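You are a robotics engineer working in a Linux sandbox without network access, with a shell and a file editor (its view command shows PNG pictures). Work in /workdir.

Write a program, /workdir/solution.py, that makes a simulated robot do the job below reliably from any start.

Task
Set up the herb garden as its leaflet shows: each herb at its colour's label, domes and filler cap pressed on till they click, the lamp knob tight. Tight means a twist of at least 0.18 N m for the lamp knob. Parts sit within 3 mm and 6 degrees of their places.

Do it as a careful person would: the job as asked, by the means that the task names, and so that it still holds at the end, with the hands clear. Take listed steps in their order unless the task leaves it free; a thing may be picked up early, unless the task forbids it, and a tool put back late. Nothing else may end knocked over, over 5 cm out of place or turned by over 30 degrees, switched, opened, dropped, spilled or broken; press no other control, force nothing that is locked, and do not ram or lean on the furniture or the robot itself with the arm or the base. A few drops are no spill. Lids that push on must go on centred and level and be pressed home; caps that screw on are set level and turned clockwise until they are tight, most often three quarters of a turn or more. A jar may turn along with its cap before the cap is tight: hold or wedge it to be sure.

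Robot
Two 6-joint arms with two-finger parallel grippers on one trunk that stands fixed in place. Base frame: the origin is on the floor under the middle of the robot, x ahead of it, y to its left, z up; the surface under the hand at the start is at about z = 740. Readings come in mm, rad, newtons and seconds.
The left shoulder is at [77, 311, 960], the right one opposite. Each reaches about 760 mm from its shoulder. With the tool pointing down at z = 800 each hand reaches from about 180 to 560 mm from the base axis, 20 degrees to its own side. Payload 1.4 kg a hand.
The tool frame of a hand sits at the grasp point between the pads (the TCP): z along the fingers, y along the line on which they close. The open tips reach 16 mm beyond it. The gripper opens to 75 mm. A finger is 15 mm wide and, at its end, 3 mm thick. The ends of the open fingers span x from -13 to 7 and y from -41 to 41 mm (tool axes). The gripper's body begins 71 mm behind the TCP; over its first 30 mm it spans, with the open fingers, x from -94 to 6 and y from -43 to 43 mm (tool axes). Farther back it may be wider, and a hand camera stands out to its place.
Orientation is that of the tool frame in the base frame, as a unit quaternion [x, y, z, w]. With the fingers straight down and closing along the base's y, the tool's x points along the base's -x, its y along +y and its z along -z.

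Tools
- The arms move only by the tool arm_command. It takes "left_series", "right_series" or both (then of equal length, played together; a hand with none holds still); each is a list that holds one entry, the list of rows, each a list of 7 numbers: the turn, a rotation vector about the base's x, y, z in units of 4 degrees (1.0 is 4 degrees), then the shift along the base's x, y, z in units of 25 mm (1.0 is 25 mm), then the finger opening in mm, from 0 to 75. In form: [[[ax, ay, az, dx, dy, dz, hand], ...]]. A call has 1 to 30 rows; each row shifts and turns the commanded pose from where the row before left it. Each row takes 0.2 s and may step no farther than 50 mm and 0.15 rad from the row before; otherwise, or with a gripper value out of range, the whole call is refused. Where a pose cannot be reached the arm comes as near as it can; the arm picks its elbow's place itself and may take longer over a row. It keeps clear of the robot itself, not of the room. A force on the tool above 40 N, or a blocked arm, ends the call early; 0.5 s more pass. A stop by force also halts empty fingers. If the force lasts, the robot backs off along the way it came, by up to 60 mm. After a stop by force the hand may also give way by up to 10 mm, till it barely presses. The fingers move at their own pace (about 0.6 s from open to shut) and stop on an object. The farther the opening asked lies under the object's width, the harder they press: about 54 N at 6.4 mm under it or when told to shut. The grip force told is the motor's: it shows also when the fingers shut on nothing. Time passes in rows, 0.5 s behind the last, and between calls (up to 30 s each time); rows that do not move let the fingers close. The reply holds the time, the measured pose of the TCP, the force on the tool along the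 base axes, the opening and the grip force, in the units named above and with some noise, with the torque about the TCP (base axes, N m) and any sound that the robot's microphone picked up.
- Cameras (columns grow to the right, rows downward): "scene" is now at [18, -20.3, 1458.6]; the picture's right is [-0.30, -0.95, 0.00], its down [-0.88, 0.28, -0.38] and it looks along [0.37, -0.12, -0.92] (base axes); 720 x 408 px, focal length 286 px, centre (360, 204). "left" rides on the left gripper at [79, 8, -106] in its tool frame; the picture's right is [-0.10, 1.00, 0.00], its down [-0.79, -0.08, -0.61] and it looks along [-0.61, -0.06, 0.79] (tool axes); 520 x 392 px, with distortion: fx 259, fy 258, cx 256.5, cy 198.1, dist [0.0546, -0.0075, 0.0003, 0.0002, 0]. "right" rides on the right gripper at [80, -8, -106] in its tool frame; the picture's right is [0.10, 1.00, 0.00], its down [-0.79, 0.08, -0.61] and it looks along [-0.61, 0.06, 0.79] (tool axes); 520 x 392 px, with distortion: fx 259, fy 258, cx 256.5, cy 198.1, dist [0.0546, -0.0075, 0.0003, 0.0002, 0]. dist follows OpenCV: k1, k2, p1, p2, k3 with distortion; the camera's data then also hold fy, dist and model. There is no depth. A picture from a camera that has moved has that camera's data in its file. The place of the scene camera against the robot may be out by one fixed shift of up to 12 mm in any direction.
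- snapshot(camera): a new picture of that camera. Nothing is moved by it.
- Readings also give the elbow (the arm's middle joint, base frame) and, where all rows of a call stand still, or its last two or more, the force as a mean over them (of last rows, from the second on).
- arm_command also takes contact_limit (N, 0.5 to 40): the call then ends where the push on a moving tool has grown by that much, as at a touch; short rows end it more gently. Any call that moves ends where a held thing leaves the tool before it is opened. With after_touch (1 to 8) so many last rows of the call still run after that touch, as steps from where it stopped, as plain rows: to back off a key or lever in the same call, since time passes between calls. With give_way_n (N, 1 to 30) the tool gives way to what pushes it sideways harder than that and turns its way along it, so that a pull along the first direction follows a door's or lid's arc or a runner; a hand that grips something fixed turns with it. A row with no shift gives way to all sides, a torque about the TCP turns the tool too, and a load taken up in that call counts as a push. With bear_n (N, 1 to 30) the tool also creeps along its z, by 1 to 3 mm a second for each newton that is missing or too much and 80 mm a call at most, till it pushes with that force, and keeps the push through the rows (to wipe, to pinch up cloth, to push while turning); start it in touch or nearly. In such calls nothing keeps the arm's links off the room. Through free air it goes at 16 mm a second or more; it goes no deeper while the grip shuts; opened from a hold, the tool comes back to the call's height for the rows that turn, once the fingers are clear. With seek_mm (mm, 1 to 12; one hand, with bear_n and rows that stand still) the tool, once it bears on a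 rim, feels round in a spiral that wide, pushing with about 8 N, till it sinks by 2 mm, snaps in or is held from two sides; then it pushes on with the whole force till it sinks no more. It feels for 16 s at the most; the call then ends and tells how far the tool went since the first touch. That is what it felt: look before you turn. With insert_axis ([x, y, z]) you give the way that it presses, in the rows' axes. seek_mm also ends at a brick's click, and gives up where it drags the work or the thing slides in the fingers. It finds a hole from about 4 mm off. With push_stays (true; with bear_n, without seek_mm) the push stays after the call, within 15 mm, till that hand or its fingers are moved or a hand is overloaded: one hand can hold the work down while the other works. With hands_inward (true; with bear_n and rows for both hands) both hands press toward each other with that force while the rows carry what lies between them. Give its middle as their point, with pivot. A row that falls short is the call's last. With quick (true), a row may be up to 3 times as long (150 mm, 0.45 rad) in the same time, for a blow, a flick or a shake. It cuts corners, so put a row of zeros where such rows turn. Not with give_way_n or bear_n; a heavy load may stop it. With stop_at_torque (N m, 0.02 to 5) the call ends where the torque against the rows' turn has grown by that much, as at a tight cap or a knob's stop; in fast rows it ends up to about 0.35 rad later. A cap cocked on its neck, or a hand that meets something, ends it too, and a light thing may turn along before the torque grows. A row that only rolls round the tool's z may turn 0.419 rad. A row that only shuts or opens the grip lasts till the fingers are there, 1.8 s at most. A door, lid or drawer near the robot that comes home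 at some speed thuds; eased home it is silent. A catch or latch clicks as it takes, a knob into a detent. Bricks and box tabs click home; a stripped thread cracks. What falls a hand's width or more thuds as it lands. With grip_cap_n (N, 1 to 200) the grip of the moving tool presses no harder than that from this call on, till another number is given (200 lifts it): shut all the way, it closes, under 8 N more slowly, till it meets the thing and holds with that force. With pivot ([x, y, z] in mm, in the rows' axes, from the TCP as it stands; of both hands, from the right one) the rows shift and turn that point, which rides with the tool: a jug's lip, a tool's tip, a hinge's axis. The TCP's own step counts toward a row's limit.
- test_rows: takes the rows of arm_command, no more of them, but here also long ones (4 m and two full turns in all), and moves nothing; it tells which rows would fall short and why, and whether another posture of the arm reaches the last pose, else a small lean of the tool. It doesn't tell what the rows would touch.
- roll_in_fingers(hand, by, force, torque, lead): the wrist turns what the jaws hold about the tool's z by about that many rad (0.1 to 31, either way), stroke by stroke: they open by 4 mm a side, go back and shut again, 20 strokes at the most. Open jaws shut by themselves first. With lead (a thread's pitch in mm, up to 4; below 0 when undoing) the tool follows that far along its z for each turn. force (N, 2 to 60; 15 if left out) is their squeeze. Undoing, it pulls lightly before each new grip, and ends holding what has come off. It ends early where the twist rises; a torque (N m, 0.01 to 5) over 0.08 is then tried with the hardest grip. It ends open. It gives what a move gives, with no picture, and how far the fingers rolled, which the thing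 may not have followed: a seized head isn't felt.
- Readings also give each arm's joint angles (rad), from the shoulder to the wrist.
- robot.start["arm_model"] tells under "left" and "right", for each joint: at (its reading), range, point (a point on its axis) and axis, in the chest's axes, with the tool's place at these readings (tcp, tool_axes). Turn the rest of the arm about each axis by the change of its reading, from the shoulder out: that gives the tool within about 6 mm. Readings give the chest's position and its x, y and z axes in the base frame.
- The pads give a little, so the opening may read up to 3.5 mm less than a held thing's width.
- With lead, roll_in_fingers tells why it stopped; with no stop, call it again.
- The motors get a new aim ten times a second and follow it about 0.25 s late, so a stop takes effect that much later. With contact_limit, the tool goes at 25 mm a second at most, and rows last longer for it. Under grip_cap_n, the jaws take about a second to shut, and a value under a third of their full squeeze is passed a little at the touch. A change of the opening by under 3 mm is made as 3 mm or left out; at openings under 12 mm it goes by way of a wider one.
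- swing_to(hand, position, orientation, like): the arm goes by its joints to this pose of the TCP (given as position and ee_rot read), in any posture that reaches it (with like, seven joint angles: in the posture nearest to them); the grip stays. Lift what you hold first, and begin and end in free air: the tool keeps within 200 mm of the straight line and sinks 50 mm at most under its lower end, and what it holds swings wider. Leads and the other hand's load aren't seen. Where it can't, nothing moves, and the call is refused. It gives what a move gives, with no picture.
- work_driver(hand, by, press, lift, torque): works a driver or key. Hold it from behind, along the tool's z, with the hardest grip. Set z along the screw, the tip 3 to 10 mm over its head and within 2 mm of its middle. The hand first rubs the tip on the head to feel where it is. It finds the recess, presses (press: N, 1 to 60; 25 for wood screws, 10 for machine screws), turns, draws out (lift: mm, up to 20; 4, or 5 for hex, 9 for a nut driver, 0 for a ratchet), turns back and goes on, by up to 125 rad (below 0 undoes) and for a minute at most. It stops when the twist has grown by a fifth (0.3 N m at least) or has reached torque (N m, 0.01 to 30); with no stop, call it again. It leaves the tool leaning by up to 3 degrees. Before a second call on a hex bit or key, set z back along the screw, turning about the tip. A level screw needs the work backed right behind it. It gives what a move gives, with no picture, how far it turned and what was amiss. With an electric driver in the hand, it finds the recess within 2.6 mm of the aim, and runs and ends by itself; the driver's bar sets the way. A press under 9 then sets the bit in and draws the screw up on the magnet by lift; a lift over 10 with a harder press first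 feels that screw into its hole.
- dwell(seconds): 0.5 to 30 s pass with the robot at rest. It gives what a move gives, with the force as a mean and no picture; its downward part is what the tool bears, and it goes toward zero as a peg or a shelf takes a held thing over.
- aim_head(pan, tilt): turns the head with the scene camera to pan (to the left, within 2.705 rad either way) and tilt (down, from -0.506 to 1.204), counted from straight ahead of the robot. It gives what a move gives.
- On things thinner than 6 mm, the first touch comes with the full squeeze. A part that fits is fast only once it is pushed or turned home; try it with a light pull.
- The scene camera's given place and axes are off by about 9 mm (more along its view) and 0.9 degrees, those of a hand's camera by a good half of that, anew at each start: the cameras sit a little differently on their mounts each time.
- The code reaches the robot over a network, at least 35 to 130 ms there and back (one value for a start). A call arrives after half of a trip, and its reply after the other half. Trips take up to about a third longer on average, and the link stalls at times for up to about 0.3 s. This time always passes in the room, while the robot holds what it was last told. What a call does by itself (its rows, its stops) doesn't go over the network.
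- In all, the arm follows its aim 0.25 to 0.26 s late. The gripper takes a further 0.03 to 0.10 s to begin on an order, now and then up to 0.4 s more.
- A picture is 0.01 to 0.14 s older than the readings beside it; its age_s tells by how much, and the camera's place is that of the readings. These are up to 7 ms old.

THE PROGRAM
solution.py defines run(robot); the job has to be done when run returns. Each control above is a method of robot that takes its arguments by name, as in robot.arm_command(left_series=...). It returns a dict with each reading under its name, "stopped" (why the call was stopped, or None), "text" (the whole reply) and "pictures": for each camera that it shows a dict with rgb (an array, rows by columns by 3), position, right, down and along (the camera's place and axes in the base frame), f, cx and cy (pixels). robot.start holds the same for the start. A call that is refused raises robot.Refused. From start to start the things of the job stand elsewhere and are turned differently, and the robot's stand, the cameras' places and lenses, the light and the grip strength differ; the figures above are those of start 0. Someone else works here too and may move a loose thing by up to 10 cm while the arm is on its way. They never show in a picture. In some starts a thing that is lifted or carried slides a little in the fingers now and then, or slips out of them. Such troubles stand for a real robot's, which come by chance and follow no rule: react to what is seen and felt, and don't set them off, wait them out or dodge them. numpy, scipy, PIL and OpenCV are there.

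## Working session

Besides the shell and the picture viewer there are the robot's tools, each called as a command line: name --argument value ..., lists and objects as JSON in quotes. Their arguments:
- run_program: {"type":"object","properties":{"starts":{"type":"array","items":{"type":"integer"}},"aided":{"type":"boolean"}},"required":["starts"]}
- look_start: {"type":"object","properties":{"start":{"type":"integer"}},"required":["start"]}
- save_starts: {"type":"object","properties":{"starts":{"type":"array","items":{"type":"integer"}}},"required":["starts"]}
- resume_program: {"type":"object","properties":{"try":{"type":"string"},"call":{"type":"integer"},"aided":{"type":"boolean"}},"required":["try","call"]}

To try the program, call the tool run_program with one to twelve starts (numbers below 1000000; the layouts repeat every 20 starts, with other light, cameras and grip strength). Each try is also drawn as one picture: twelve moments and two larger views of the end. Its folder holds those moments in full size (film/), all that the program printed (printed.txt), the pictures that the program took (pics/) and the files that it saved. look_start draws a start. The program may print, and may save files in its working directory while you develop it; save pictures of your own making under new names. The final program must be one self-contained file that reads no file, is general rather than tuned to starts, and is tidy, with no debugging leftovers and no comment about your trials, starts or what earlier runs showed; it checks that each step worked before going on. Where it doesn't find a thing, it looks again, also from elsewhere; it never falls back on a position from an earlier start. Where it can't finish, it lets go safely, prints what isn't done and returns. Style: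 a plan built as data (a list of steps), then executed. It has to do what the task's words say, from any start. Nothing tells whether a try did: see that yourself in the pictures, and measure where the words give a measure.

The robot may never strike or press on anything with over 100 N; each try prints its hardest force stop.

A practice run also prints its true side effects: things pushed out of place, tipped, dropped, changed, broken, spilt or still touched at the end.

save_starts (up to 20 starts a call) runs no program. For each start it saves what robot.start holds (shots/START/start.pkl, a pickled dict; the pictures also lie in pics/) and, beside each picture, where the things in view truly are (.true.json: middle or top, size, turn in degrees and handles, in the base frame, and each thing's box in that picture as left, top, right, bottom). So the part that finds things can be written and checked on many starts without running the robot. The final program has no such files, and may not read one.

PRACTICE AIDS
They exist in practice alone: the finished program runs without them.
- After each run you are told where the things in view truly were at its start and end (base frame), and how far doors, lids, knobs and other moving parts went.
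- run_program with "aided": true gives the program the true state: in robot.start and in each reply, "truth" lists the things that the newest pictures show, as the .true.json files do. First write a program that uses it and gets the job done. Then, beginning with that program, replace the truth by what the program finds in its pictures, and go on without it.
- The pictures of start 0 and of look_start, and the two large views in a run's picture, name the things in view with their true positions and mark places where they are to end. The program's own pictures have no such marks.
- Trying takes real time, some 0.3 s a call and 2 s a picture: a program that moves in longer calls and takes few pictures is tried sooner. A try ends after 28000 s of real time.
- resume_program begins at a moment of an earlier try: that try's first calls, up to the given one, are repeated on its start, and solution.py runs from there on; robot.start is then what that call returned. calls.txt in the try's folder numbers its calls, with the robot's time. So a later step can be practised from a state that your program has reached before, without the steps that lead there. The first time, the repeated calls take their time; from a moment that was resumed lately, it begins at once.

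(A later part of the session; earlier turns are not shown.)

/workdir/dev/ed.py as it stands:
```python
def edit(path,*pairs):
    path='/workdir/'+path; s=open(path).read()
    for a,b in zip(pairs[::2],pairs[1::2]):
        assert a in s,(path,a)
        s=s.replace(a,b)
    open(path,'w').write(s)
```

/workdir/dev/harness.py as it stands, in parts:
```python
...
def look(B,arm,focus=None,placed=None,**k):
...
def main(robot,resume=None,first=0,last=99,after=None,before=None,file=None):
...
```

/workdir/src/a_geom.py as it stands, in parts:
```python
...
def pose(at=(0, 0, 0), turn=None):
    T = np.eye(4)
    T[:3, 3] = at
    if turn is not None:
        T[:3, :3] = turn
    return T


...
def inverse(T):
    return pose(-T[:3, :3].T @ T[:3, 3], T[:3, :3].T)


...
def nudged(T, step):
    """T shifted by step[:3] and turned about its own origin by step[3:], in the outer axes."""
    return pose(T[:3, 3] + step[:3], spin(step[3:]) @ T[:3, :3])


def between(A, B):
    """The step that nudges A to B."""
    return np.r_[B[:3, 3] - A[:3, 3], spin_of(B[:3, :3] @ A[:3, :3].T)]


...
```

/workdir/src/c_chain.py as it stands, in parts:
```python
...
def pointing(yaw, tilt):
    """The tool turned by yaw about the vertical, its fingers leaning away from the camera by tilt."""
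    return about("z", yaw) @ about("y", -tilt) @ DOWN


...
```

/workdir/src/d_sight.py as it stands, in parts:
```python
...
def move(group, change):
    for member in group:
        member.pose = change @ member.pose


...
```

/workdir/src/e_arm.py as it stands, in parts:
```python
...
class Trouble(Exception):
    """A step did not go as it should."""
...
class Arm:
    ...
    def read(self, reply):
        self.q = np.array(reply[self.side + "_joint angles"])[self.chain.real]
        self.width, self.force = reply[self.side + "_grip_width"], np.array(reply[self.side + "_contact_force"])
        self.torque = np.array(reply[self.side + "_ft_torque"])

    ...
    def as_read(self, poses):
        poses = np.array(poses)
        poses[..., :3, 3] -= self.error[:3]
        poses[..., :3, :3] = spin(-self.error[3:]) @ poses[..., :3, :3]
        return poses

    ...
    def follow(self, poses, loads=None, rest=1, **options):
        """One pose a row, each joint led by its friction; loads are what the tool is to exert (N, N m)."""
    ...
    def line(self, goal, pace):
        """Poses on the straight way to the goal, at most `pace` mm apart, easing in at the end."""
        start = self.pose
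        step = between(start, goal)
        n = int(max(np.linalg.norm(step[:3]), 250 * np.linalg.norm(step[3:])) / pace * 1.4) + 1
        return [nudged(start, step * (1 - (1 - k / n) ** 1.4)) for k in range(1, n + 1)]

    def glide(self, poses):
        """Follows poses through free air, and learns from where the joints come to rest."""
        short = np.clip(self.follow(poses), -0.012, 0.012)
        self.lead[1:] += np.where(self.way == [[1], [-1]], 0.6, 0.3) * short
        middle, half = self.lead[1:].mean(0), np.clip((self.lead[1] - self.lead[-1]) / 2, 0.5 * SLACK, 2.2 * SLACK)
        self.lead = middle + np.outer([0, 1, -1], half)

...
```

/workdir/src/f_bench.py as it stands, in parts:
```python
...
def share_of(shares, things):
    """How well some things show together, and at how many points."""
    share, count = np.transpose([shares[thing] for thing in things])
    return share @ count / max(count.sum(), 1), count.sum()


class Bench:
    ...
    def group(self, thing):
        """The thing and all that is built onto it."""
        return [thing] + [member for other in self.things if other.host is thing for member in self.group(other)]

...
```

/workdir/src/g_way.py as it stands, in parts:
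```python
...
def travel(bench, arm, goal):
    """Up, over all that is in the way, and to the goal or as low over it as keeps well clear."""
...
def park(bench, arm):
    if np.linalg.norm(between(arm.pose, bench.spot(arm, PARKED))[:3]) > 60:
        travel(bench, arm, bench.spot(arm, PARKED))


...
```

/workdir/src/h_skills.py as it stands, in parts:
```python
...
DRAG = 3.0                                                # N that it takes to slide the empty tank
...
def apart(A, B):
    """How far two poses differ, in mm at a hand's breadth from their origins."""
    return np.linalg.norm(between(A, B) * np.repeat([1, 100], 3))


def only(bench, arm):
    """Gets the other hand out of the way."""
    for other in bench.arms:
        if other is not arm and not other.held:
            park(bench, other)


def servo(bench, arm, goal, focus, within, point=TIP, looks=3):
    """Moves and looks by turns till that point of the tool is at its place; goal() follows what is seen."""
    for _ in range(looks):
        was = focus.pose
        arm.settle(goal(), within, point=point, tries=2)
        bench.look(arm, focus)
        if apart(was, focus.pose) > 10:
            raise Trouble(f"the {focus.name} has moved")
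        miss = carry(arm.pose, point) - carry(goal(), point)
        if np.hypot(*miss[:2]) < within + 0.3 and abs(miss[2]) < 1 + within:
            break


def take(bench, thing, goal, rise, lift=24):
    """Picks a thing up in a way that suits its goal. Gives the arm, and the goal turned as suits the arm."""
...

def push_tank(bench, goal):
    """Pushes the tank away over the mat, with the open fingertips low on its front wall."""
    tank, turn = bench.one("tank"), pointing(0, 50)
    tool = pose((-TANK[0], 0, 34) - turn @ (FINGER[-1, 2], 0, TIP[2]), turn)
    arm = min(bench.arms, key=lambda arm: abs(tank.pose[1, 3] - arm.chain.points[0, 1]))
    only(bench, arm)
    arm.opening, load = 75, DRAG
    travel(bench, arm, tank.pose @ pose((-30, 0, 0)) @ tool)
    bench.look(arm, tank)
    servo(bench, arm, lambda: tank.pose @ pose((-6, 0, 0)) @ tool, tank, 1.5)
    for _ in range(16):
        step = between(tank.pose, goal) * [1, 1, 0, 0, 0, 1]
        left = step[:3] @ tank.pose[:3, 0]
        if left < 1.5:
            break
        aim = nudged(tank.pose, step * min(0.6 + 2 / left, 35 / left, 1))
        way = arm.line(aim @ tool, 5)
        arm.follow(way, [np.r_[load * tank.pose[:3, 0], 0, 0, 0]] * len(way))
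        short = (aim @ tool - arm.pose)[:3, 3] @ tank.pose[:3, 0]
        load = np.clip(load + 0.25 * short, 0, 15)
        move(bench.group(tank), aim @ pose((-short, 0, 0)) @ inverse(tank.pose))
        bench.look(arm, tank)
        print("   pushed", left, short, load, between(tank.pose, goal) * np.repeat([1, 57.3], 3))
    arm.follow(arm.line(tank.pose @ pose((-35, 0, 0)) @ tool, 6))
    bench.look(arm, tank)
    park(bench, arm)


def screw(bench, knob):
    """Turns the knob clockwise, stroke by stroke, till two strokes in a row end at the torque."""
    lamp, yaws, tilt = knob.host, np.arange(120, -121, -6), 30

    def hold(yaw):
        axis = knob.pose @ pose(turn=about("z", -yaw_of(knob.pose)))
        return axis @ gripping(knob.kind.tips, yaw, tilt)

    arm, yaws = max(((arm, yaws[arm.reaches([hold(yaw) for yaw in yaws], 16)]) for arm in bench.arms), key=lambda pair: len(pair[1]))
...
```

```bash
cd /workdir; cat src/f_bench.py src/g_way.py src/i_job.py
```

```text
from d_sight import *
from e_arm import *

# ---------------------------------------------------------------- what stands where

REGION = np.array([(300.0, -420), (690, 420)])
HEAD_VIEWS = [(0, 0.95), (0.35, 1.15), (-0.35, 1.15)]
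HAND_VIEWS = [((350, 200, 245), 12, 0), ((380, 230, 175), 8, 75), ((470, 220, 200), 15, 30)]
PARKED = (300, 370, 275)
SLIDE = np.diag([1, 0.4, 3, *np.radians([1.0, 6.0, 1.0])])     # how a part may shift between fingers that close along y


def share_of(shares, things):
    """How well some things show together, and at how many points."""
    share, count = np.transpose([shares[thing] for thing in things])
    return share @ count / max(count.sum(), 1), count.sum()


class Bench:
    """The things on the table, kept up from pictures."""

    def __init__(self, robot):
        self.robot, self.things, self.level = robot, [], TABLE
        self.arms = [Arm(robot, side) for side in ("left", "right")]
        self.herbs = self.scene = self.extent = self.home = self.site = None

    def named(self, name):
        return [thing for thing in self.things if thing.name == name]

    def one(self, name):
        return self.named(name)[0]

    def group(self, thing):
        """The thing and all that is built onto it."""
        return [thing] + [member for other in self.things if other.host is thing for member in self.group(other)]

    def standing(self):
        return [thing for thing in self.things if all(thing is not arm.held for arm in self.arms)]

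    def snap(self, camera):
        reply = self.robot.snapshot(camera=camera)
        for arm in self.arms:
            arm.heard += reply["text"]
        return Picture(reply["pictures"][camera])

    def spot(self, arm, place, tilt=0):
        """The tool's pose at a place given for the left hand, as a height over the table."""
        return pose(np.multiply(place, (1, arm.sign, 1)) + self.level * UP, pointing(0, tilt))

    def find(self, picture, name, region, known, screens=(), wanted=1):
        """Things of this name in the picture that aren't among the known ones, the clearest first."""
        kind, rated = KIT[name], []
        looks = [kind.shape] + [MAST_IN_STAND] * (name == "mast")
        for shape in looks:
            for score, T in search(picture, shape, kind.folds, pose(self.level * UP), *region, wanted + 1):
                thing = Thing(name, T, shape)
                if score < 0.2 or any(other.covers(thing) for other in known if other.kind.count):
                    continue
                for reaches in ((5, 3), (2, 2)):
                    outline = Outline(picture, [thing], screens)
                    fit([outline], [([thing], loose(4, 0, 0, 8 * bool(kind.folds)))], reaches)
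                share, count = outline.agreement()[thing]
                rated.append((score + share * count / (count + 4), Thing(name, thing.pose)))
        found = []
        for merit, thing in sorted(rated, key=lambda pair: -pair[0]):
            if merit > 0.9 and len(found) < wanted and not any(other.covers(thing) for other in found):
                found.append(thing)
        return found

    def lacking(self):
        return [name for name, kind in KIT.items() if len(self.named(name)) < kind.count]

    def gather(self, picture, screens=()):
        """Adds the parts that are still lacking."""
        for name in self.lacking():
            found = self.find(picture, name, REGION, self.things, screens, KIT[name].count - len(self.named(name)))
            self.things += found + [Thing(STANDS_IN[name], thing.pose) for thing in found if name in STANDS_IN]

    def register(self, picture, riders, things, reach):
        """Sets a camera, and what rides with it, right by the things that it shows."""
        shift, roll = Outline(picture, things, riders).shift(reach, np.arange(-(reach // 8), reach // 8 + 1) * 2.5)
        turn = about("z", roll) @ spin([shift[1] / 290, -shift[0] / 290, 0])
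        move([picture, *riders], picture.pose @ pose(turn=turn) @ inverse(picture.pose))
        fit([Outline(picture, things, riders)], [([picture, *riders], loose(0.3, 0.3, 0.1, 0.1) * reach)], (8, 6, 4, 3)[reach < 12:])

    def calibrate(self, arm, views):
        """Finds how the camera sits on the hand, from the fingers in these (picture, opening)."""
        pictures = [picture for picture, _ in views]

        def outlines():
            return [Outline(picture, [Thing("finger", pose((0, side * width / 2, 0)), FINGERS[side]) for side in (1, -1)],
                            [Thing("hand", np.eye(4), BODY)]) for picture, width in views]

        for picture in pictures:
            picture.pose = arm.mount
        shift = outlines()[0].shift(24)[0]
        move(pictures, pose(arm.mount[:3, :2] @ shift * -120 / pictures[0].focal[0]))
        for reaches in ((8, 6, 5, 4), (3, 2, 2)):
            fit(outlines(), [(pictures, loose(4, 4, 0.4, 0.4))], reaches)
        arm.mount = pictures[0].pose

    def measure_extent(self):
        points = np.vstack([carry(thing.pose, thing.shape.points) for thing in self.things if thing.kind.count])
        self.extent = np.array([points.min(0), points.max(0)])[:, :2]

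    def add_mat(self, picture):
        """Takes the rim of the mat, on whose middle the kit lies, as a landmark if it shows."""
        mat, rated = Thing("mat", np.eye(4)), []
        for offset in itertools.product((-12, 0, 12), repeat=2):
            mat.pose = pose((*self.extent.mean(0) + offset, self.level))
            for reaches in ((6, 5), (4, 3), (2, 2)):
                outline = Outline(picture, [mat], self.things, True)
                fit([outline], [([mat], loose(5, 0, 0, 2))], reaches)
            rated.append((np.prod(outline.agreement()[mat]), mat.pose))
        merit, mat.pose = max(rated, key=lambda pair: pair[0])
        if merit > 40:
            self.things.append(mat)

    def survey(self):
        """Finds all the parts, and how the hands' cameras sit."""
        for arm in self.arms:
            arm.glide(arm.line(self.spot(arm, PARKED), 35))
        for pan, tilt in HEAD_VIEWS:
            self.robot.aim_head(pan=pan, tilt=tilt)
            self.scene = self.snap("scene")
            if self.things:
                self.register(self.scene, [], self.things, 8)
            self.gather(self.scene)
            if not self.lacking():
                break
        if len(self.things) < 3:
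            raise Trouble("the kit is not to be seen")
        self.measure_extent()
        self.add_mat(self.scene)
        views = [(None, self.scene, [], None)]
        for arm in self.arms:
            taken = []
            for place, tilt, opening in HAND_VIEWS:
                arm.opening = opening
                arm.glide(arm.line(self.spot(arm, place, tilt), 35))
                arm.fingers(opening)
                taken.append((self.snap(arm.side), arm.width, arm.pose))
            arm.glide(arm.line(self.spot(arm, PARKED), 35))
            self.calibrate(arm, [view[:2] for view in taken])
            for picture, width, read in taken:
                picture.pose, hand = read @ arm.mount, hand_parts(read, width)
                self.register(picture, hand, self.things, 32)
                self.gather(picture, hand)
                views.append((arm, picture, hand, read))
        for reaches in ((5, 4, 3), (3, 2, 2)):
            outlines = [Outline(picture, self.things, hand, True) for _, picture, hand, _ in views]
            fit(outlines, [([picture, *hand], loose(5, 5, 2, 2)) for _, picture, hand, _ in views]
                + [([thing], loose(3, 0, 0, 3 * bool(thing.kind.folds))) for thing in self.things], reaches)
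        shift = np.mean([between(picture.pose @ inverse(arm.mount), read)[:3] for arm, picture, _, read in views[1:]], 0)
        move(self.things + [picture for _, picture, _, _ in views], pose(shift))
        self.level += shift[2]
        self.measure_extent()
        if self.lacking():
            raise Trouble("not found: " + ", ".join(self.lacking()))
        self.read_labels(self.scene)
        self.home = self.one("tank").pose
        self.site = pose(self.one("deck").pose[:3, 3] + (4, 0, 0), self.home[:3, :3])

    def read_labels(self, picture):
        """Which herb belongs in which hole."""
        deck = self.one("deck")
        spots = np.array([(x + dx, y + dy, DECK_TOP) for x, y in LABELS for dx in (-2, 0, 2) for dy in range(-15, 16, 3)])
        seen = hues(picture.sample(picture.project(carry(deck.pose, spots)))).reshape(len(LABELS), -1, 3)[..., 1:].mean(1)
        seen = unit(seen - hues(GREY)[1:])
        self.herbs = max(itertools.permutations(HERBS),
                         key=lambda order: np.sum(seen * unit(hues([HERBS[herb] for herb in order])[:, 1:] - hues(GREY)[1:])))
        deck.shape = Shape(deck_solids(self.herbs))

    def nudge(self, picture, thing, screens):
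        """Tries whether a thing has only been shifted a little."""
        group, was = self.group(thing), thing.pose
        others = [other for other in self.standing() if other not in group] + screens
        middle = picture.project(thing.middle)
        shift = Outline(picture, group, others).shift(16)[0]
        move(group, pose(picture.on_level(middle + shift, thing.middle[2])[0] - thing.middle))
        for reaches in ((6, 4), (3, 2)):
            outline = Outline(picture, group, others, True)
            fit([outline], [(group, loose(3, 0, 0, 4 * bool(thing.kind.folds)))], reaches)
        if share_of(outline.agreement(), group)[0] > 0.6:
            return True
        move(group, was @ inverse(thing.pose))
        return False

    def find_again(self, picture, thing, screens, span=130):
        """Looks for a thing that isn't where it was."""
        group = self.group(thing)
        others = [other for other in self.standing() if other not in group]
        region = np.clip(thing.pose[:2, 3] + [[-span], [span]], *REGION)
        for found in self.find(picture, thing.name, region, others, screens):
            half_turns = round((yaw_of(found.pose) - yaw_of(thing.pose)) / 180) * (thing.kind.folds == 2)
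            move(group, found.pose @ pose(turn=about("z", 180 * half_turns)) @ inverse(thing.pose))
            return True
        return False

    def take_stock(self):
        """Looks from the head for loose things that are no longer where they were."""
        picture = self.snap("scene")
        picture.pose = self.scene.pose
        shares = Outline(picture, self.things, placed=True).agreement()
        for thing in self.things:
            if thing.kind.count and not thing.host and share_of(shares, self.group(thing))[0] < 0.55:
                self.find_again(picture, thing, [], 800)

    def regrip(self, picture, part, tool, screens):
        """Tries whether the held part has slid in the fingers."""
        was, before = part.pose, Outline(picture, [part], screens, True).agreement()[part][0]
        best = (before + 0.15, was)
        for start in (0, 4, 9) if before < 0.6 and not part.shape.clear else ():
            part.pose = raised(was, -start)
            for reaches in ((7, 5, 4), (3, 2, 2)):
                outline = Outline(picture, [part], screens, True)
                fit([outline], [([part], np.kron(np.eye(2), about("z", yaw_of(tool))) @ SLIDE)], reaches)
            best = max(best, (outline.agreement()[part][0], part.pose), key=lambda pair: pair[0])
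        part.pose = best[1]

    def look(self, arm, focus=None, placed=None):
        """Sets the arm, what it holds and the thing in focus right by a picture from the hand; a part just placed
        may lie any way. Tells how well each thing shows, and at how many points."""
        picture, held, things = self.snap(arm.side), [arm.held] if arm.held else [], self.standing()
        were = [thing.pose for thing in self.things]
        far = np.linalg.norm(between(arm.looked, arm.pose) * np.repeat([1, 300], 3)) > 50
        for reach in (16 if far else 6, 32):
            picture.pose, hand = arm.pose @ arm.mount, hand_parts(arm.pose, arm.width)
            self.register(picture, hand + held, things, reach)
            shares = Outline(picture, things, hand + held, True).agreement()
            for thing in things:
                share, count = share_of(shares, self.group(thing))
                suspect = share < 0.5 and count > 8 if thing is focus else share < 0.2 and count > 30
                if suspect and thing.kind.count and not thing.host and thing is not placed:
                    if not self.nudge(picture, thing, hand + held):
                        self.find_again(picture, thing, hand + held)
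            freedoms = [([picture, *hand, *held], loose(1.5, 1.5, 0.5, 0.5))]
            if focus:
                play = 0.5 * bool(focus.host)
                freedoms.append((self.group(focus), loose(1.5, play, play, 1.5 * bool(focus.kind.folds))))
            if placed:
                freedoms.append(([placed], loose(0.5, 3, 2, 2 * bool(placed.kind.folds))))
            for reaches in ((5, 4, 3), (3, 2, 2))[not placed:]:
                outline = Outline(picture, things + held, hand, True)
                fit([outline], freedoms, reaches)
            shares = outline.agreement()
            self.outline = outline
            if share_of(shares, things)[0] > 0.45:
                arm.correct(picture.pose @ inverse(arm.mount))
                if held:
                    self.regrip(picture, arm.held, arm.pose, things + hand)
                    arm.grasp = inverse(arm.pose) @ arm.held.pose
                return shares
            for thing, was in zip(self.things, were):
                thing.pose = was
        return dict.fromkeys(self.things, (0.0, 0))
from f_bench import *

# ---------------------------------------------------------------- keeping clear

class Relief:
    """How high things stand over the bench, each widened by some margins. Round the kit other things may stand."""
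    CELL, CORNER, CELLS, MARGINS = 2.0, np.array([120.0, -560]), (360, 560), np.array([0, 2, 4, 6, 10, 16])

    def __init__(self, bench, without=()):
        x, y = np.indices(self.CELLS) * self.CELL + self.CORNER[:, None, None]
        low, high = bench.extent
        aside = np.clip(2 * (np.maximum(y - high[1], low[1] - y) - 25), 0, 110)
        height = (bench.level + np.where(x > high[0] + 50, 290, aside)).astype(np.float32)
        tops = []
        for thing in bench.things:
            if thing not in without:
                upward = thing.shape.normals @ thing.pose[2, :3] > 0.2
                tops += list(carry(thing.pose, thing.shape.points)[thing.shape.faces[upward]])
        built = np.zeros_like(height)
        for face in sorted(tops, key=lambda face: face[:, 2].max()):
            cells = np.round((face[:, :2] - self.CORNER) / self.CELL).astype(np.int32)
            cv2.fillConvexPoly(built, cells[:, ::-1].copy(), float(face[:, 2].max()))
        discs = [cv2.getStructuringElement(cv2.MORPH_ELLIPSE, (margin + 1, margin + 1)) for margin in self.MARGINS]
        self.heights = np.dstack([cv2.dilate(np.maximum(height, built), disc) for disc in discs])

    def under(self, poses, points):
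        """The height of each point at each pose, and the widened heights under it."""
        poses = np.asarray(poses, np.float32)
        at = points.astype(np.float32) @ poses[:, :3, :3].swapaxes(1, 2) + poses[:, None, :3, 3]
        cells = np.clip(np.round((at[..., :2] - self.CORNER) / self.CELL).astype(int), 0, np.subtract(self.CELLS, 1))
        return at[..., 2], self.heights[cells[..., 0], cells[..., 1]]

    def room(self, poses, points):
        """How many mm the points keep clear at each pose. What lies just under the lowest of them is harmless."""
        z, heights = self.under(poses, points)
        heights -= 8 * (heights < z.min(1)[:, None, None])
        return np.minimum(z[..., None] - heights, self.MARGINS).max(2).min(1)

    def lift(self, poses, points):
        """How much higher each pose has to be to keep well clear."""
        z, heights = self.under(poses, points)
        return np.maximum((heights[..., -1] - z).max(1) + self.MARGINS[-1], 0)


def travel(bench, arm, goal):
    """Up, over all that is in the way, and to the goal or as low over it as keeps well clear."""
    points = hand_points(max(arm.width, arm.opening))
    if arm.held:
        points = np.r_[points, carry(arm.grasp, arm.held.shape.skin(8))]
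    start, relief = arm.pose, Relief(bench, [arm.held])
    step = between(start, goal)
    shares = np.linspace(0, 1, int(max(np.linalg.norm(step[:2]), 200 * np.linalg.norm(step[3:])) / 10) + 2)
    way = [nudged(start, step * share) for share in shares]
    z = np.array([T[2, 3] for T in way])
    safe = maximum_filter1d(z + relief.lift(way, points) - step[2] * shares, 5) + step[2] * shares
    safe = np.minimum(np.maximum.accumulate(safe), np.maximum.accumulate(safe[::-1])[::-1])
    corners = [start] + [raised(T, height) for T, height in zip(way, safe - z)]
    steps = np.array([between(a, b) for a, b in zip(corners, corners[1:])])
    length = np.r_[0, np.cumsum(np.linalg.norm(steps * [1, 1, 1.5, 250, 250, 250], axis=1) + 1e-6)]
    n = int(length[-1] / (20 if arm.held else 28) * 1.25) + 2
    time = np.arange(1, n + 1) / n
    marks = np.interp(length[-1] * (time - 0.1 * np.sin(2 * np.pi * time)), length, np.arange(len(length)) - 1e-9)
    arm.glide(arm.leaning([nudged(corners[int(mark)], steps[int(mark)] * (mark - int(mark))) for mark in marks]))


def park(bench, arm):
    if np.linalg.norm(between(arm.pose, bench.spot(arm, PARKED))[:3]) > 60:
        travel(bench, arm, bench.spot(arm, PARKED))


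# ---------------------------------------------------------------- choosing a grasp

TILTS, YAWS = np.arange(0, 46, 3), np.arange(-90, 91, 15)
PAD = np.array([-2.0, 0, 10])


def gripping(tips, yaw, tilt):
    """The tool in a part's frame: the pads on its upright axis, the fingertips down to that height."""
    turn = pointing(yaw, tilt)
    lowest = min((turn @ (x, 0, TIP[2]))[2] for x in FINGER[-1, 1:3])
    return pose([*-(turn @ PAD)[:2], tips - lowest], turn)


def strain(arm, relief, tools, width, lift):
    """What speaks against each of these poses: being out of reach, or close to things."""
    tools = np.array(tools)
    cost, good = np.full(len(tools), np.inf), arm.reaches(tools, 12) & arm.reaches(raised(tools, lift), 6)
    if good.any():
        room = relief.room(tools[good], hand_points(width))
        facing = np.degrees(np.arctan2(*(tools[good, :2, 3] - arm.chain.points[0, :2]).T[::-1]))
        twist = np.abs((np.array([yaw_of(T) for T in tools[good]]) - facing / 2 + 180) % 360 - 180)
        cost[good] = np.where(room > 1, 60 / np.maximum(room, 1) + 0.04 * twist, np.inf)
    return cost


def choose_grasp(bench, thing, goal, rise):
    """The arm, the tool's pose on the thing, the thing's width there, and the goal turned as suits a round thing."""
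    kind, relief, best = thing.kind, Relief(bench, [thing]), (np.inf,)
    turns = (0, 180) if kind.folds else YAWS - yaw_of(thing.pose)
    holds = [(yaw + turn, width) for yaw, width in kind.widths.items() for turn in turns]
    turned = goal if kind.folds else goal @ pose(turn=about("z", yaw_of(thing.pose) - yaw_of(goal)))
    for arm in (arm for arm in bench.arms if not arm.held):
        taking, leaving = np.zeros((2, len(holds), len(TILTS)))
        tools = np.array([[pose((kind.hold, 0, 0)) @ gripping(kind.tips, yaw, tilt) for tilt in TILTS] for yaw, _ in holds])
        for k, (_, width) in enumerate(holds):
            taking[k] = strain(arm, relief, thing.pose @ tools[k], width + 16, 40)
            leaving[k] = strain(arm, relief, turned @ tools[k], width + 8, rise)
        cost = taking[:, None] + leaving + 0.25 * np.abs(TILTS - 8)
        if kind.folds:
            cost[~np.eye(len(holds), dtype=bool)] = np.inf
        i, j, k = np.unravel_index(cost.argmin(), cost.shape)
        if cost[i, j, k] < best[0]:
            best = (cost[i, j, k], arm, tools[i, k], holds[i][1], turned @ pose(turn=about("z", holds[j][0] - holds[i][0])))
    if best[0] == np.inf:
        raise Trouble(f"no hand can bring the {thing.name} to its place")
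    return best[1:]
from h_skills import *

# ---------------------------------------------------------------- the job


@dataclasses.dataclass
class Joint:
    """How a part goes onto its host. It enters `depth` mm above its seat, aimed to `within` mm, and may be pushed in
    with `push` N while it is held. rest is where it settles under its own weight, if that differs from the seat."""
    part: str
    seat: np.ndarray
    depth: float
    within: float
    push: float = 6
    clicks: bool = False
    host: str = "tank"
    rest: np.ndarray = None


def make_room(bench):
    """Changes the tank's and the deck's places, so that both hands reach all of the tank."""
    tank, deck, behind = bench.one("tank"), bench.one("deck"), pose((178, 0, 0))
    holder, _ = take(bench, deck, raised(bench.site @ behind, tank.kind.height), 0)
    travel(bench, holder, pose((0, holder.sign * 215, 0)) @ holder.pose)
    if apart(tank.pose, bench.site) > 15:
        draw_tank(bench, bench.site)
    put_down(bench, holder, tank.pose @ behind)


def seated(bench, arm, part, host, rest):
    """Whether a part that has just been let go is seen to rest in its place."""
    share, count = bench.look(arm, host, part)[part]
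    miss = inverse(host.pose @ rest) @ part.pose
    print(" placed", part.name, round(share, 2), count, miss[:3, 3], round(lean_of(miss), 1))
    return count < 20 or part.shape.clear or (share > 0.25 and np.linalg.norm(miss[:3, 3]) < 3.5 and lean_of(miss) < 6)


def build(bench, joint):
    host = bench.one(joint.host)
    goal = host.pose @ joint.seat
    name = bench.herbs[HOLES.index(tuple(joint.seat[:2, 3]))] if joint.part == "plug" else joint.part
    part = min((thing for thing in bench.named(name) if not thing.host), key=lambda thing: np.linalg.norm(between(thing.pose, goal)[:2]))
    half_turn = part.kind.folds == 2 and abs(yaw_of(inverse(goal) @ part.pose)) > 90
    arm, turned = take(bench, part, goal @ pose(turn=about("z", 180 * half_turn)), joint.depth + 15)
    seat = joint.seat @ pose(turn=(inverse(goal) @ turned)[:3, :3])
    rest = seat if joint.rest is None else joint.rest
    if name == "deck":
        host.shape = TANK_IN_SHADE
    arm.heard = ""
    insert(bench, arm, host, seat, joint.depth, joint.within, joint.push)
    let_go(arm, min(part.kind.height - part.kind.tips + 8, 30))
    if not seated(bench, arm, part, host, rest):
        raise Trouble(f"the {name} is not in its place")
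    if name == "deck":
        move(bench.group(host), lying(part.pose, bench.level) @ inverse(host.pose))
    part.host, part.pose = host, host.pose @ rest
    for force in (24, 36) if joint.clicks else ():
        if "snap" not in arm.heard:
            press(bench, arm, part, force)
    if joint.clicks and "snap" not in arm.heard:
        part.host = None
        raise Trouble(f"the {name} does not click")


PLAN = [
    ("find the parts", Bench.survey),
    ("draw the tank within reach", make_room),
    ("filter into the tank", build, Joint("filter", pose((*FILTER_POCKET, FLOOR)), 11.7, 0.6, push=24)),
    ("pump into the tank", build, Joint("pump", pose((*PUMP_POCKET, FLOOR)), 10, 0.6, push=13)),
    ("deck onto the tank", build, Joint("deck", pose((0, 0, 51)), 7, 0.6)),
    ("filler cap pressed on", build, Joint("cap", pose((*FILLER, 55)), 8, 0.5, push=0, clicks=True)),
    *[("basket into the deck", build, Joint("basket", pose((*hole, 25)), 38, 1.5)) for hole in HOLES],
    *[("herb at its label", build, Joint("plug", pose((*hole, 28.7)), 44, 1.2, push=3)) for hole in HOLES],
    *[("dome pressed on", build, Joint("dome", pose((*hole, 65.8)), 7, 0.6, push=0, clicks=True)) for hole in HOLES],
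    ("mast into its socket", build, Joint("mast", pose((*SOCKET, 12)), 44, 0.5, push=24)),
    ("lamp onto the mast", build, Joint("lamp", pose((0, 0, 147.6)), 18, 0.5, rest=pose((-1.3, 0, 143.2), about("y", -3.3)))),
    ("knob onto its screw", build, Joint("knob", pose((85.8, 0, 24.4), about("y", 2.3)), 8, 0.5, push=3, host="lamp")),
    ("knob tight", lambda bench: screw(bench, bench.one("knob"))),
    ("garden back to the tank's place", lambda bench: push_tank(bench, bench.home)),
]


def attempt(bench, words, action, *arguments):
    """Does one step. After a trouble it frees the hands, looks round and begins the step again."""
    for count in range(5):
        try:
            if count and bench.home is not None:
                clear_hands(bench)
                bench.take_stock()
            action(bench, *arguments)
            return True
        except (Trouble, bench.robot.Refused) as trouble:
            print(f"{words}: {trouble}")
    return False


def run(robot):
    bench = Bench(robot)
    undone = list(itertools.dropwhile(lambda step: attempt(bench, *step), PLAN))
    attempt(bench, "hands clear", clear_hands)
    print("not done: " + "; ".join(step[0] for step in undone) if undone else "the herb garden is set up")
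```

```bash
cd /workdir; cat dev/harness.py; cat solution.py; cat dev/lk.py dev/ed.py; cat runs/020_start0/printed.txt | tail -30
```

```text
import sys,os,pickle,time,traceback; sys.path[:0]=['/workdir/src']
import numpy as np, cv2
import i_job as J
from i_job import *
from vis import draw
np.set_printoptions(precision=1,suppress=True,linewidth=200)
NAMES={'deck':'grow deck','lamp':'grow lamp','mast':'lamp mast','pump':'water pump','filter':'pump filter','basket':'grow basket','cap':'filler cap','dome':'grow dome','knob':'lamp knob','tank':'garden tank',**{h:h+' plug' for h in HERBS}}
LOG=open('log.txt','w')
def log(*a): print(*a,file=LOG,flush=True)
class Proxy:
    def __init__(s,r): s.r=r; s.start=r.start; s.Refused=r.Refused; s.n=0; s.truth=None; s.clock=0
    def __getattr__(s,k):
        f=getattr(s.r,k)
        def g(**kw):
            s.n+=1; rep=f(**kw)
            if rep.get('truth') is not None: s.truth=rep['truth']['things'] if isinstance(rep['truth'],dict) else rep['truth']
            s.clock=rep.get('clock',s.clock)
            for l in rep['text'].split('\n'):
                if 'heard' in l.lower() or 'crack' in l.lower() or 'heard' in l.lower() or 'click' in l.lower() or 'thud' in l.lower(): log('  SOUND',s.n,l[:300])
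            if rep.get('stopped'): log('  STOP',s.n,rep['stopped'])
            s.last=rep
            return rep
        return g
def true_of(R,t):
    c=[np.array(e['centre'],float) for e in R.truth or [] if e['name'].startswith(NAMES.get(t.name,'?'))]
    return min(c,key=lambda p:np.linalg.norm(p-t.middle)) if c else None
_look=Bench.look
def look(B,arm,focus=None,placed=None,**k):
    R=B.robot; p0=arm.pose; g0=arm.grasp; f0=focus.pose if focus else None; t0=time.time()
    sh=_look(B,arm,focus,placed,**k); D=np.repeat([1,57.3],3)
    who=sys._getframe(1).f_code.co_name+'<'+sys._getframe(2).f_code.co_name
    s='%d %.0fs %s %s tcp%s fix%s w%.1f'%(R.n,R.clock,who,arm.side[0],arm.pose[:3,3].round(),between(p0,arm.pose)*D,arm.width)
    if focus: s+=' | %s %.2f/%d d%s'%(focus.name,*share_of(sh,B.group(focus)),(between(f0,focus.pose)*D)[[0,1,5]])
    part=arm.held or placed
    if part:
        s+=' | %s %.2f/%d'%(part.name,*sh[part])
        if arm.held and np.abs(g0-arm.grasp).max()>1e-4: s+=' SLID%s'%(between(g0,arm.grasp)*D)
        rel=inverse(B.named('tank')[0].pose)@part.pose; s+=' rel%s%s'%(rel[:3,3],np.degrees(spin_of(rel@pose(turn=about('z',-yaw_of(rel)*(part.kind.folds==0))))))
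    for t in (focus,part):
        if t is not None and true_of(R,t) is not None: s+=' E:%s%s'%(t.name[:3],t.middle-true_of(R,t)-B.__dict__.get('E0',0))
    import re; log(re.sub(r' +',' ',s).replace('[ ','[').replace(' ]',']').replace('-0. ','0 ').replace('. ',' ').replace('.]',']').replace('servo<','').replace('<attempt','').replace('<build','').replace('<main',''))
    os.makedirs('looks',exist_ok=True); cv2.imwrite('looks/%04d.jpg'%R.n,draw(B.outline,1.5),[1,88])
    pickle.dump((B.raw,state(B),arm.side,R.truth),open('looks/%04d.pkl'%R.n,'wb'))
    return sh
Bench.look=look
_snap=Bench.snap
def snap(B,c):
    p=_snap(B,c); B.raw=dict(B.robot.last['pictures'][c])
    if sys._getframe(1).f_code.co_name!='_look' and sys._getframe(1).f_code.co_name!='look':
        os.makedirs('looks',exist_ok=True); pickle.dump((B.raw,state(B),c,B.robot.truth),open('looks/s%04d.pkl'%B.robot.n,'wb'))
    return p
Bench.snap=snap
_print=print
def both(*a,**k): log('P',*a); (_print(*a,**k) if not str(a[0]).startswith(' ') else None)
import h_skills,f_bench
J.print=h_skills.print=f_bench.print=both
def state(B):
    ix=lambda t:None if t is None else B.things.index(t)
    return dict(things=[(t.name,t.pose,ix(t.host)) for t in B.things],arms=[{**{k:v for k,v in vars(a).items() if k not in('robot','chain','held','heard')},'held':ix(a.held)} for a in B.arms],
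        rest={k:v for k,v in vars(B).items() if k not in('robot','things','arms','outline','raw','scene')},n=B.robot.n,scene=getattr(B.scene,'pose',None))
def restore(B,S):
    B.things=[Thing(n,T) for n,T,_ in S['things']]; vars(B).update(S['rest'])
    for t,(_,_,h) in zip(B.things,S['things']): t.host=None if h is None else B.things[h]
    B.named('deck')[0].shape=Shape(deck_solids(B.herbs))
    if B.named('deck')[0].host: B.named('tank')[0].shape=TANK_IN_SHADE
    for a,d in zip(B.arms,S['arms']): vars(a).update(d); a.held=None if d['held'] is None else B.things[d['held']]
    B.robot.n=S['n']
    B.scene=type('S',(),dict(pose=S.get('scene')))
    if not B.named('mat'): B.things.append(Thing('mat',pose((492.7,-41,B.level))))
def main(robot,resume=None,first=0,last=99,after=None,before=None,file=None):
    R=Proxy(robot)
    if resume: R.start=pickle.load(open(f'/workdir/runs/{resume}/start.pkl','rb'))
    pickle.dump({k:v for k,v in R.start.items()},open('start.pkl','wb'))
    B=Bench(R); t0=time.time()
    try:
        if resume: restore(B,pickle.load(open(f'/workdir/runs/{resume}/state{file or first}.pkl','rb')))
        if before: before(B)
        for k,step in list(enumerate(J.PLAN))+[(len(J.PLAN),None)]:
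            if k<first: continue
            if k==1 and R.truth: B.E0=np.mean([t.middle-true_of(R,t) for t in B.things if t.name in HERBS and true_of(R,t) is not None],0); log('survey level',B.level,B.E0,[t.pose[:3,3] for t in B.named('mat')])
            pickle.dump(state(B),open(f'state{k}.pkl','wb')); log('== STEP',k,'call',R.n,step and step[0])
            if k>last or step is None: break
            if not J.attempt(B,*step): print('GAVE UP at',k,step[0]); J.attempt(B,'clear',J.clear_hands); break
        if after: after(B)
    except Exception: traceback.print_exc(limit=-3,file=sys.stdout); log(traceback.format_exc())
    print('calls',R.n,'clock %.0f real %.0f'%(R.clock,time.time()-t0))
import sys; sys.path[:0]=['/workdir/src','/workdir/dev']
import harness
from harness import *
def before(B):
    B.one('lamp').pose=B.one('tank').pose@J.PLAN[19][2].rest
def run(robot):
    harness.main(robot,resume='018_start0',first=20,file=19,before=before)
import sys,glob,cv2,numpy as np
from vis import grid
run=glob.glob('/workdir/runs/%s_start*'%sys.argv[1].zfill(3)) if '_' not in sys.argv[1] else ['/workdir/runs/'+sys.argv[1]]
ims=[]
for n in sys.argv[2:]:
    im=cv2.imread('%s/looks/%04d.jpg'%(run[0],int(n))); cv2.putText(im,n,(5,25),0,0.9,(0,255,255),2); ims.append(im)
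cv2.imwrite('/workdir/pics/m.png',grid(ims,2))
def edit(path,*pairs):
    path='/workdir/'+path; s=open(path).read()
    for a,b in zip(pairs[::2],pairs[1::2]):
        assert a in s,(path,a)
        s=s.replace(a,b)
    open(path,'w').write(s)
the right arm stopped: stopped in row 3 (right hand): the torque grew by the amount asked; the commanded pose is now the measured one
the right arm stopped: stopped in row 3 (right hand): the torque grew by the amount asked; the commanded pose is now the measured one
calls 949 clock 1402 real 1132
```

```bash
cd /workdir/dev; python lk.py 020_start0 938 940 942 944; sed -n '/^93[5-9]\|^94/p' ../runs/020_start0/calls.txt | cut -c1-220; head -3 ../runs/020_start0/calls.txt | cut -c1-200
```

```text
94 150.8 s arm_command
935 1362.8 s snapshot
936 1365.2 s arm_command
937 1367.2 s arm_command
938 1367.3 s snapshot
939 1371.4 s arm_command
940 1371.5 s snapshot
941 1376.1 s arm_command
942 1376.2 s snapshot
943 1381.9 s arm_command
944 1382.0 s snapshot
945 1388.4 s arm_command
946 1388.5 s snapshot
947 1395.1 s arm_command
948 1395.2 s snapshot
949 1401.8 s arm_command
1 1.8 s arm_command
2 4.4 s arm_command
3 5.7 s aim_head
```

View /workdir/pics/m.png

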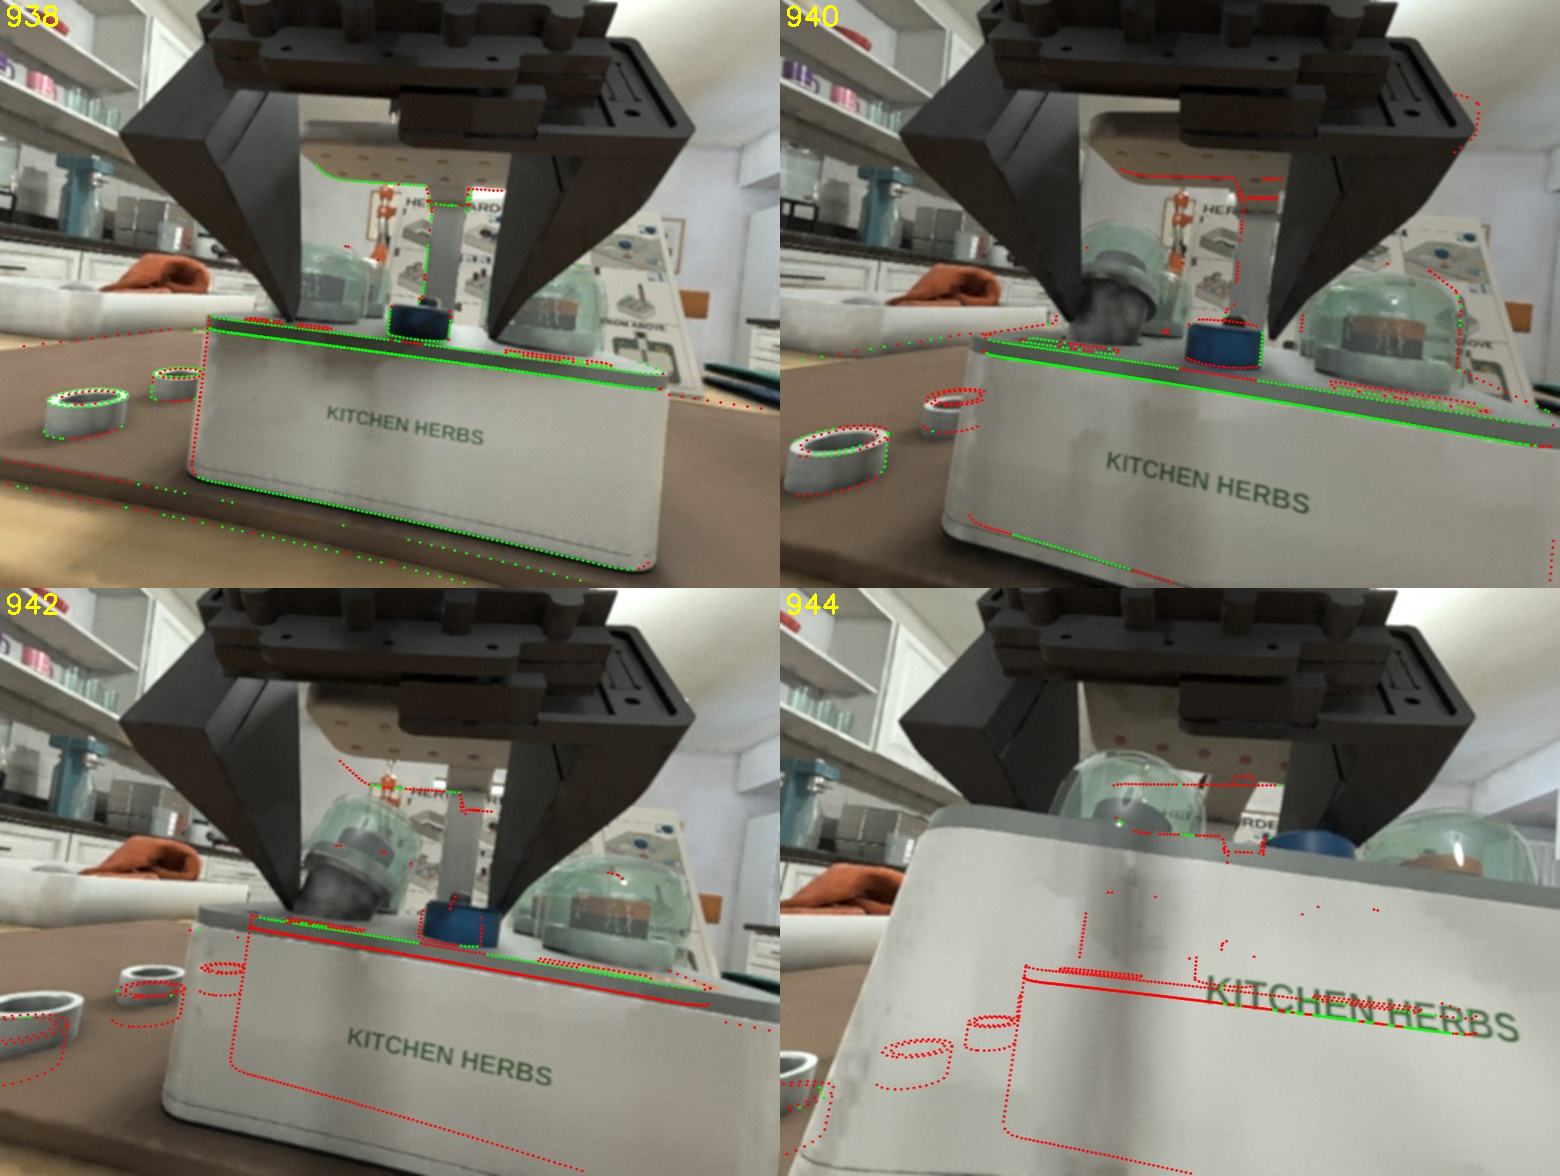

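```bash
cd /workdir; cat > solution.py <<'E'
import sys; sys.path[:0]=['/workdir/src','/workdir/dev']
import harness
from harness import *
def before(B):
    tank=B.one('tank'); arm=B.arms[1]; R=B.robot
    def tool(tilt,z=34):
        turn=pointing(0,tilt); return pose((-TANK[0], 0, z) - turn @ (FINGER[-1, 2], 0, TIP[2]), turn)
    arm.opening=75
    travel(B,arm,tank.pose@pose((-30,0,0))@tool(50)); B.look(arm,tank)
    print(R.last['text'][:600])
    for tilt in (50,44,40,36,30):
      for dx in (-30,-6):
        g=arm.as_read([tank.pose@pose((dx,0,0))@tool(tilt)])[0]; s=between(arm.aim,g)
        r=R.r.test_rows(right_series=[[[*(np.degrees(s[3:])/4).tolist(),*(s[:3]/25).tolist(),75.]]])
        print(tilt,dx,g[:3,3],r['text'][:400])
    arm.glide(arm.line(tank.pose@pose((-20,0,0))@tool(50),8)); print(R.last['text'][:900])
def run(robot):
    harness.main(robot,resume='020_start0',first=22,last=0,before=before)
E
```

```text
(no output)
```

resume_program --try "020_start0" --call 927 --aided true

```text
start 0: the program ran to its end; ended at 1357 s after 13 calls; force stops 0; side effects: none; picture: runs/021_start0/film.png
truly, at the start (base frame, mm): water pump middle [510.0, 265.0, 771.0], turned -90.0 degrees; pump filter middle [510.0, 191.0, 766.0], turned -90.0 degrees; grow deck middle [393.0, -40.0, 763.0], turned -90.0 degrees; grow basket middle [434.0, 265.0, 773.0], turned -90.0 degrees; basil plug middle [357.0, 118.0, 777.0], turned -90.0 degrees; grow basket middle [434.0, 191.0, 773.0], turned -90.0 degrees; dill plug middle [417.0, 118.0, 777.0], turned -90.0 degrees; grow basket middle [362.0, 265.0, 773.0], turned -90.0 degrees; thyme plug middle [477.0, 118.0, 777.0], turned -90.0 degrees; grow basket middle [362.0, 191.0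, 773.0], turned -90.0 degrees; chive plug middle [537.0, 118.0, 777.0], turned -90.0 degrees; lamp mast middle [617.0, 125.0, 833.0], turned -90.0 degrees; grow lamp middle [570.0, -280.0, 762.0], turned -90.0 degrees; filler cap middle [582.0, 265.0, 759.0], turned -90.0 degrees; grow dome middle [360.0, -215.0, 767.0], turned -90.0 degrees; grow dome middle [360.0, -297.0, 767.0], turned -90.0 degrees
truly, at the end (base frame, mm): grow deck middle [396.0, -37.0, 814.0], turned -90.0 degrees; grow basket middle [370.0, 15.0, 798.0], turned -91.0 degrees; basil plug middle [432.0, 15.0, 806.0], turned -93.0 degrees; grow basket middle [370.0, -89.0, 798.0], turned -104.0 degrees; dill plug middle [432.0, -89.0, 806.0], turned -105.0 degrees; grow basket middle [432.0, 14.0, 798.0], turned -105.0 degrees; thyme plug middle [370.0, 16.0, 806.0], turned -109.0 degrees; grow basket middle [432.0, -89.0, 798.0], turned -109.0 degrees; chive plug middle [370.0, -90.0, 806.0], turned -45.0 degrees; lamp mast middle [480.0, -37.0, 845.0], turned -90.0 degrees; grow lamp middle [426.0, -36.0, 910.0], turned -91.0 degrees; filler cap middle [352.0, -37.0, 814.0], turned -106.0 degrees; grow dome middle [432.0, -89.0, 833.0], turned -90.0 degrees; grow dome middle [432.0, 14.0, 833.0], turned -76.0 degrees; grow dome middle [370.0, -89.0, 833.0], turned -74.0 degrees; grow dome middle [370.0, 15.0, 833.0], turned -60.0 degrees
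taken
50 -30 [288.3 -40.4 783. ] right hand would fall short: row 1 (row 1: the arm would meet the robot's body; short by 28.0 mm and 0.052 rad; no clear posture reaches the last pose from here; it does with the tool turned by [-0.035, 0.262, -0.017] rad about the base axes)
50 -6 [312.3 -40.3 783. ] right hand would fall short: row 1 (row 1: the arm would meet the robot's body; short by 42.0 mm and 0.052 rad; another posture of the arm reaches the last pose)
44 -30 [288.8 -40.4 784.7] right hand would fall short: row 1 (row 1: the arm would meet the robot's body; short by 26.0 mm and 0.087 rad; no clear posture reaches the last pose from here; it does with the tool turned by [-0.157, 0.157, -0.14] rad about the base axes)
44 -6 [312.8 -40.2 784.7] right hand would fall short: row 1 (row 1: the arm would meet the robot's body; short by 39.0 mm and 0.087 rad; another posture of the arm reaches the last pose)
40 -30 [289.3 -40.4 785.9] right hand would fall short: row 1 (row 1: the arm would meet the robot's body; short by 18.0 mm and 0.105 rad; no clear posture reaches the last pose from here; it does with the tool turned by [-0.157, 0.157, -0.122] rad about the base axes)
40 -6 [313.3 -40.2 785.9] every row is in reach
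36 -30 [289.8 -40.4 787. ] every row is in reach
36 -6 [313.8 -40.2 787. ] every row is in reach
30 -30 [290.8 -40.4 788.5] every row is in reach
30 -6 [314.8 -40.2 788.5] every row is in reach
clock: 1356.6
left_position: [297.0, 376.2, 1025.6]
left_ee_rot: [0.006, 1.0, -0.003, 0.001]
left_contact_force: [-0.4, 0.2, 0.0]
left_ft_torque: [0.02, -0.04, -0.06]
left_grip_width: 36.1
left_finger_force: 0.1
left_joint angles: [-0.267, 0.086, 0.0, 1.555, 1.501, 1.566, -0.279]
left_elbow: [101.2, 311.1, 1222.9]
right_position: [321.2, -33.9, 851.9]
right_ee_rot: [-0.107, 0.909, -0.01, 0.403]
right_contact_force: [0.2, -0.6, 0.7]
right_ft_torque: [-0.03, 0.04, 0.04]
right_grip_width: 74.9
right_finger_force: 0.1
right_joint angles: [1.004, 0.215, 0.0, 2.285, 0.052, 2.192, 0.572]
right_elbow: [101.2, -236.0, 1218.0]
right hand out of reach, approached as far as the arm can: row 7 (row 7: the arm would meet the robot's body; short by 4.0 mm and 0.0 rad)
right joints allow a turn about the tool's z of: [0.0, -2.793]
chest position: [-0.0, -0.1, 960.0]
chest axes: [[1.0, 0.0, 0.0], [0.0, 1
calls 930 clock 1357 real 8
```

```bash
cd /workdir; cat > /tmp/e.py <<'E'
import sys; sys.path[:0]=['/workdir/dev']
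from ed import edit
s=open('/workdir/src/h_skills.py').read()
a=s.index('def push_tank'); b=s.index('def screw')
s=s[:a]+'''def push_tank(bench, goal):
    """Pushes the tank away over the mat, with the open fingers against its front."""
    tank, turn = bench.one("tank"), pointing(0, 33)
    tool = pose((-TANK[0], 0, RIM + 5) - turn @ (FINGER[-2, 2], 0, FINGER[-2, 0]), turn)
    arm = min(bench.arms, key=lambda arm: abs(tank.pose[1, 3] - arm.chain.points[0, 1]))
    only(bench, arm)
    arm.opening, load = 75, DRAG
    travel(bench, arm, tank.pose @ pose((-25, 0, 0)) @ tool)
    bench.look(arm, tank)
    servo(bench, arm, lambda: tank.pose @ pose((-6, 0, 0)) @ tool, tank, 1.5)
    for _ in range(16):
        step = between(tank.pose, goal) * [1, 1, 0, 0, 0, 1]
        left = step[:3] @ tank.pose[:3, 0]
        if left < 2.5:
            break
        aim = nudged(tank.pose, step * min(0.6 + 2 / left, 30 / left, 1))
        way = arm.line(aim @ tool, 5)
        arm.follow(way, [np.r_[load * tank.pose[:3, 0], 0, 0, 0]] * len(way))
        short = (aim @ tool - arm.pose)[:3, 3] @ tank.pose[:3, 0]
        load = np.clip(load + 0.2 * short, 0, 12)
        move(bench.group(tank), aim @ pose((-short, 0, 0)) @ inverse(tank.pose))
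        if share_of(bench.look(arm, tank), bench.group(tank))[0] < 0.4:
            break
        print("   pushed", left, short, load, between(tank.pose, goal) * np.repeat([1, 57.3], 3))
    arm.follow(arm.line(tank.pose @ pose((-30, 0, 0)) @ tool, 6))
    bench.look(arm, tank)
    park(bench, arm)
    if apart(tank.pose, goal) > 25:
        raise Trouble("the tank is not back in its place")


'''+s[b:]
open('/workdir/src/h_skills.py','w').write(s)
edit('src/h_skills.py','''        if np.hypot(*miss[:2]) < within + 0.3 and abs(miss[2]) < 1 + within:
            break
''','''        if np.hypot(*miss[:2]) < within + 0.3 and abs(miss[2]) < 1 + within:
            break
    if np.linalg.norm(miss) > within + 7:
        raise Trouble(f"the {arm.side} hand does not get to the {focus.name}")
''')
edit('dev/harness.py',"'crack' in l.lower() or 'heard' in l.lower() or","'crack' in l.lower() or 'out of reach' in l.lower() or")
E
python /tmp/e.py; cat > solution.py <<'E'
import sys; sys.path[:0]=['/workdir/src','/workdir/dev']
import harness
def run(robot):
    harness.main(robot,resume='020_start0',first=22)
E
```

```text
(no output)
```

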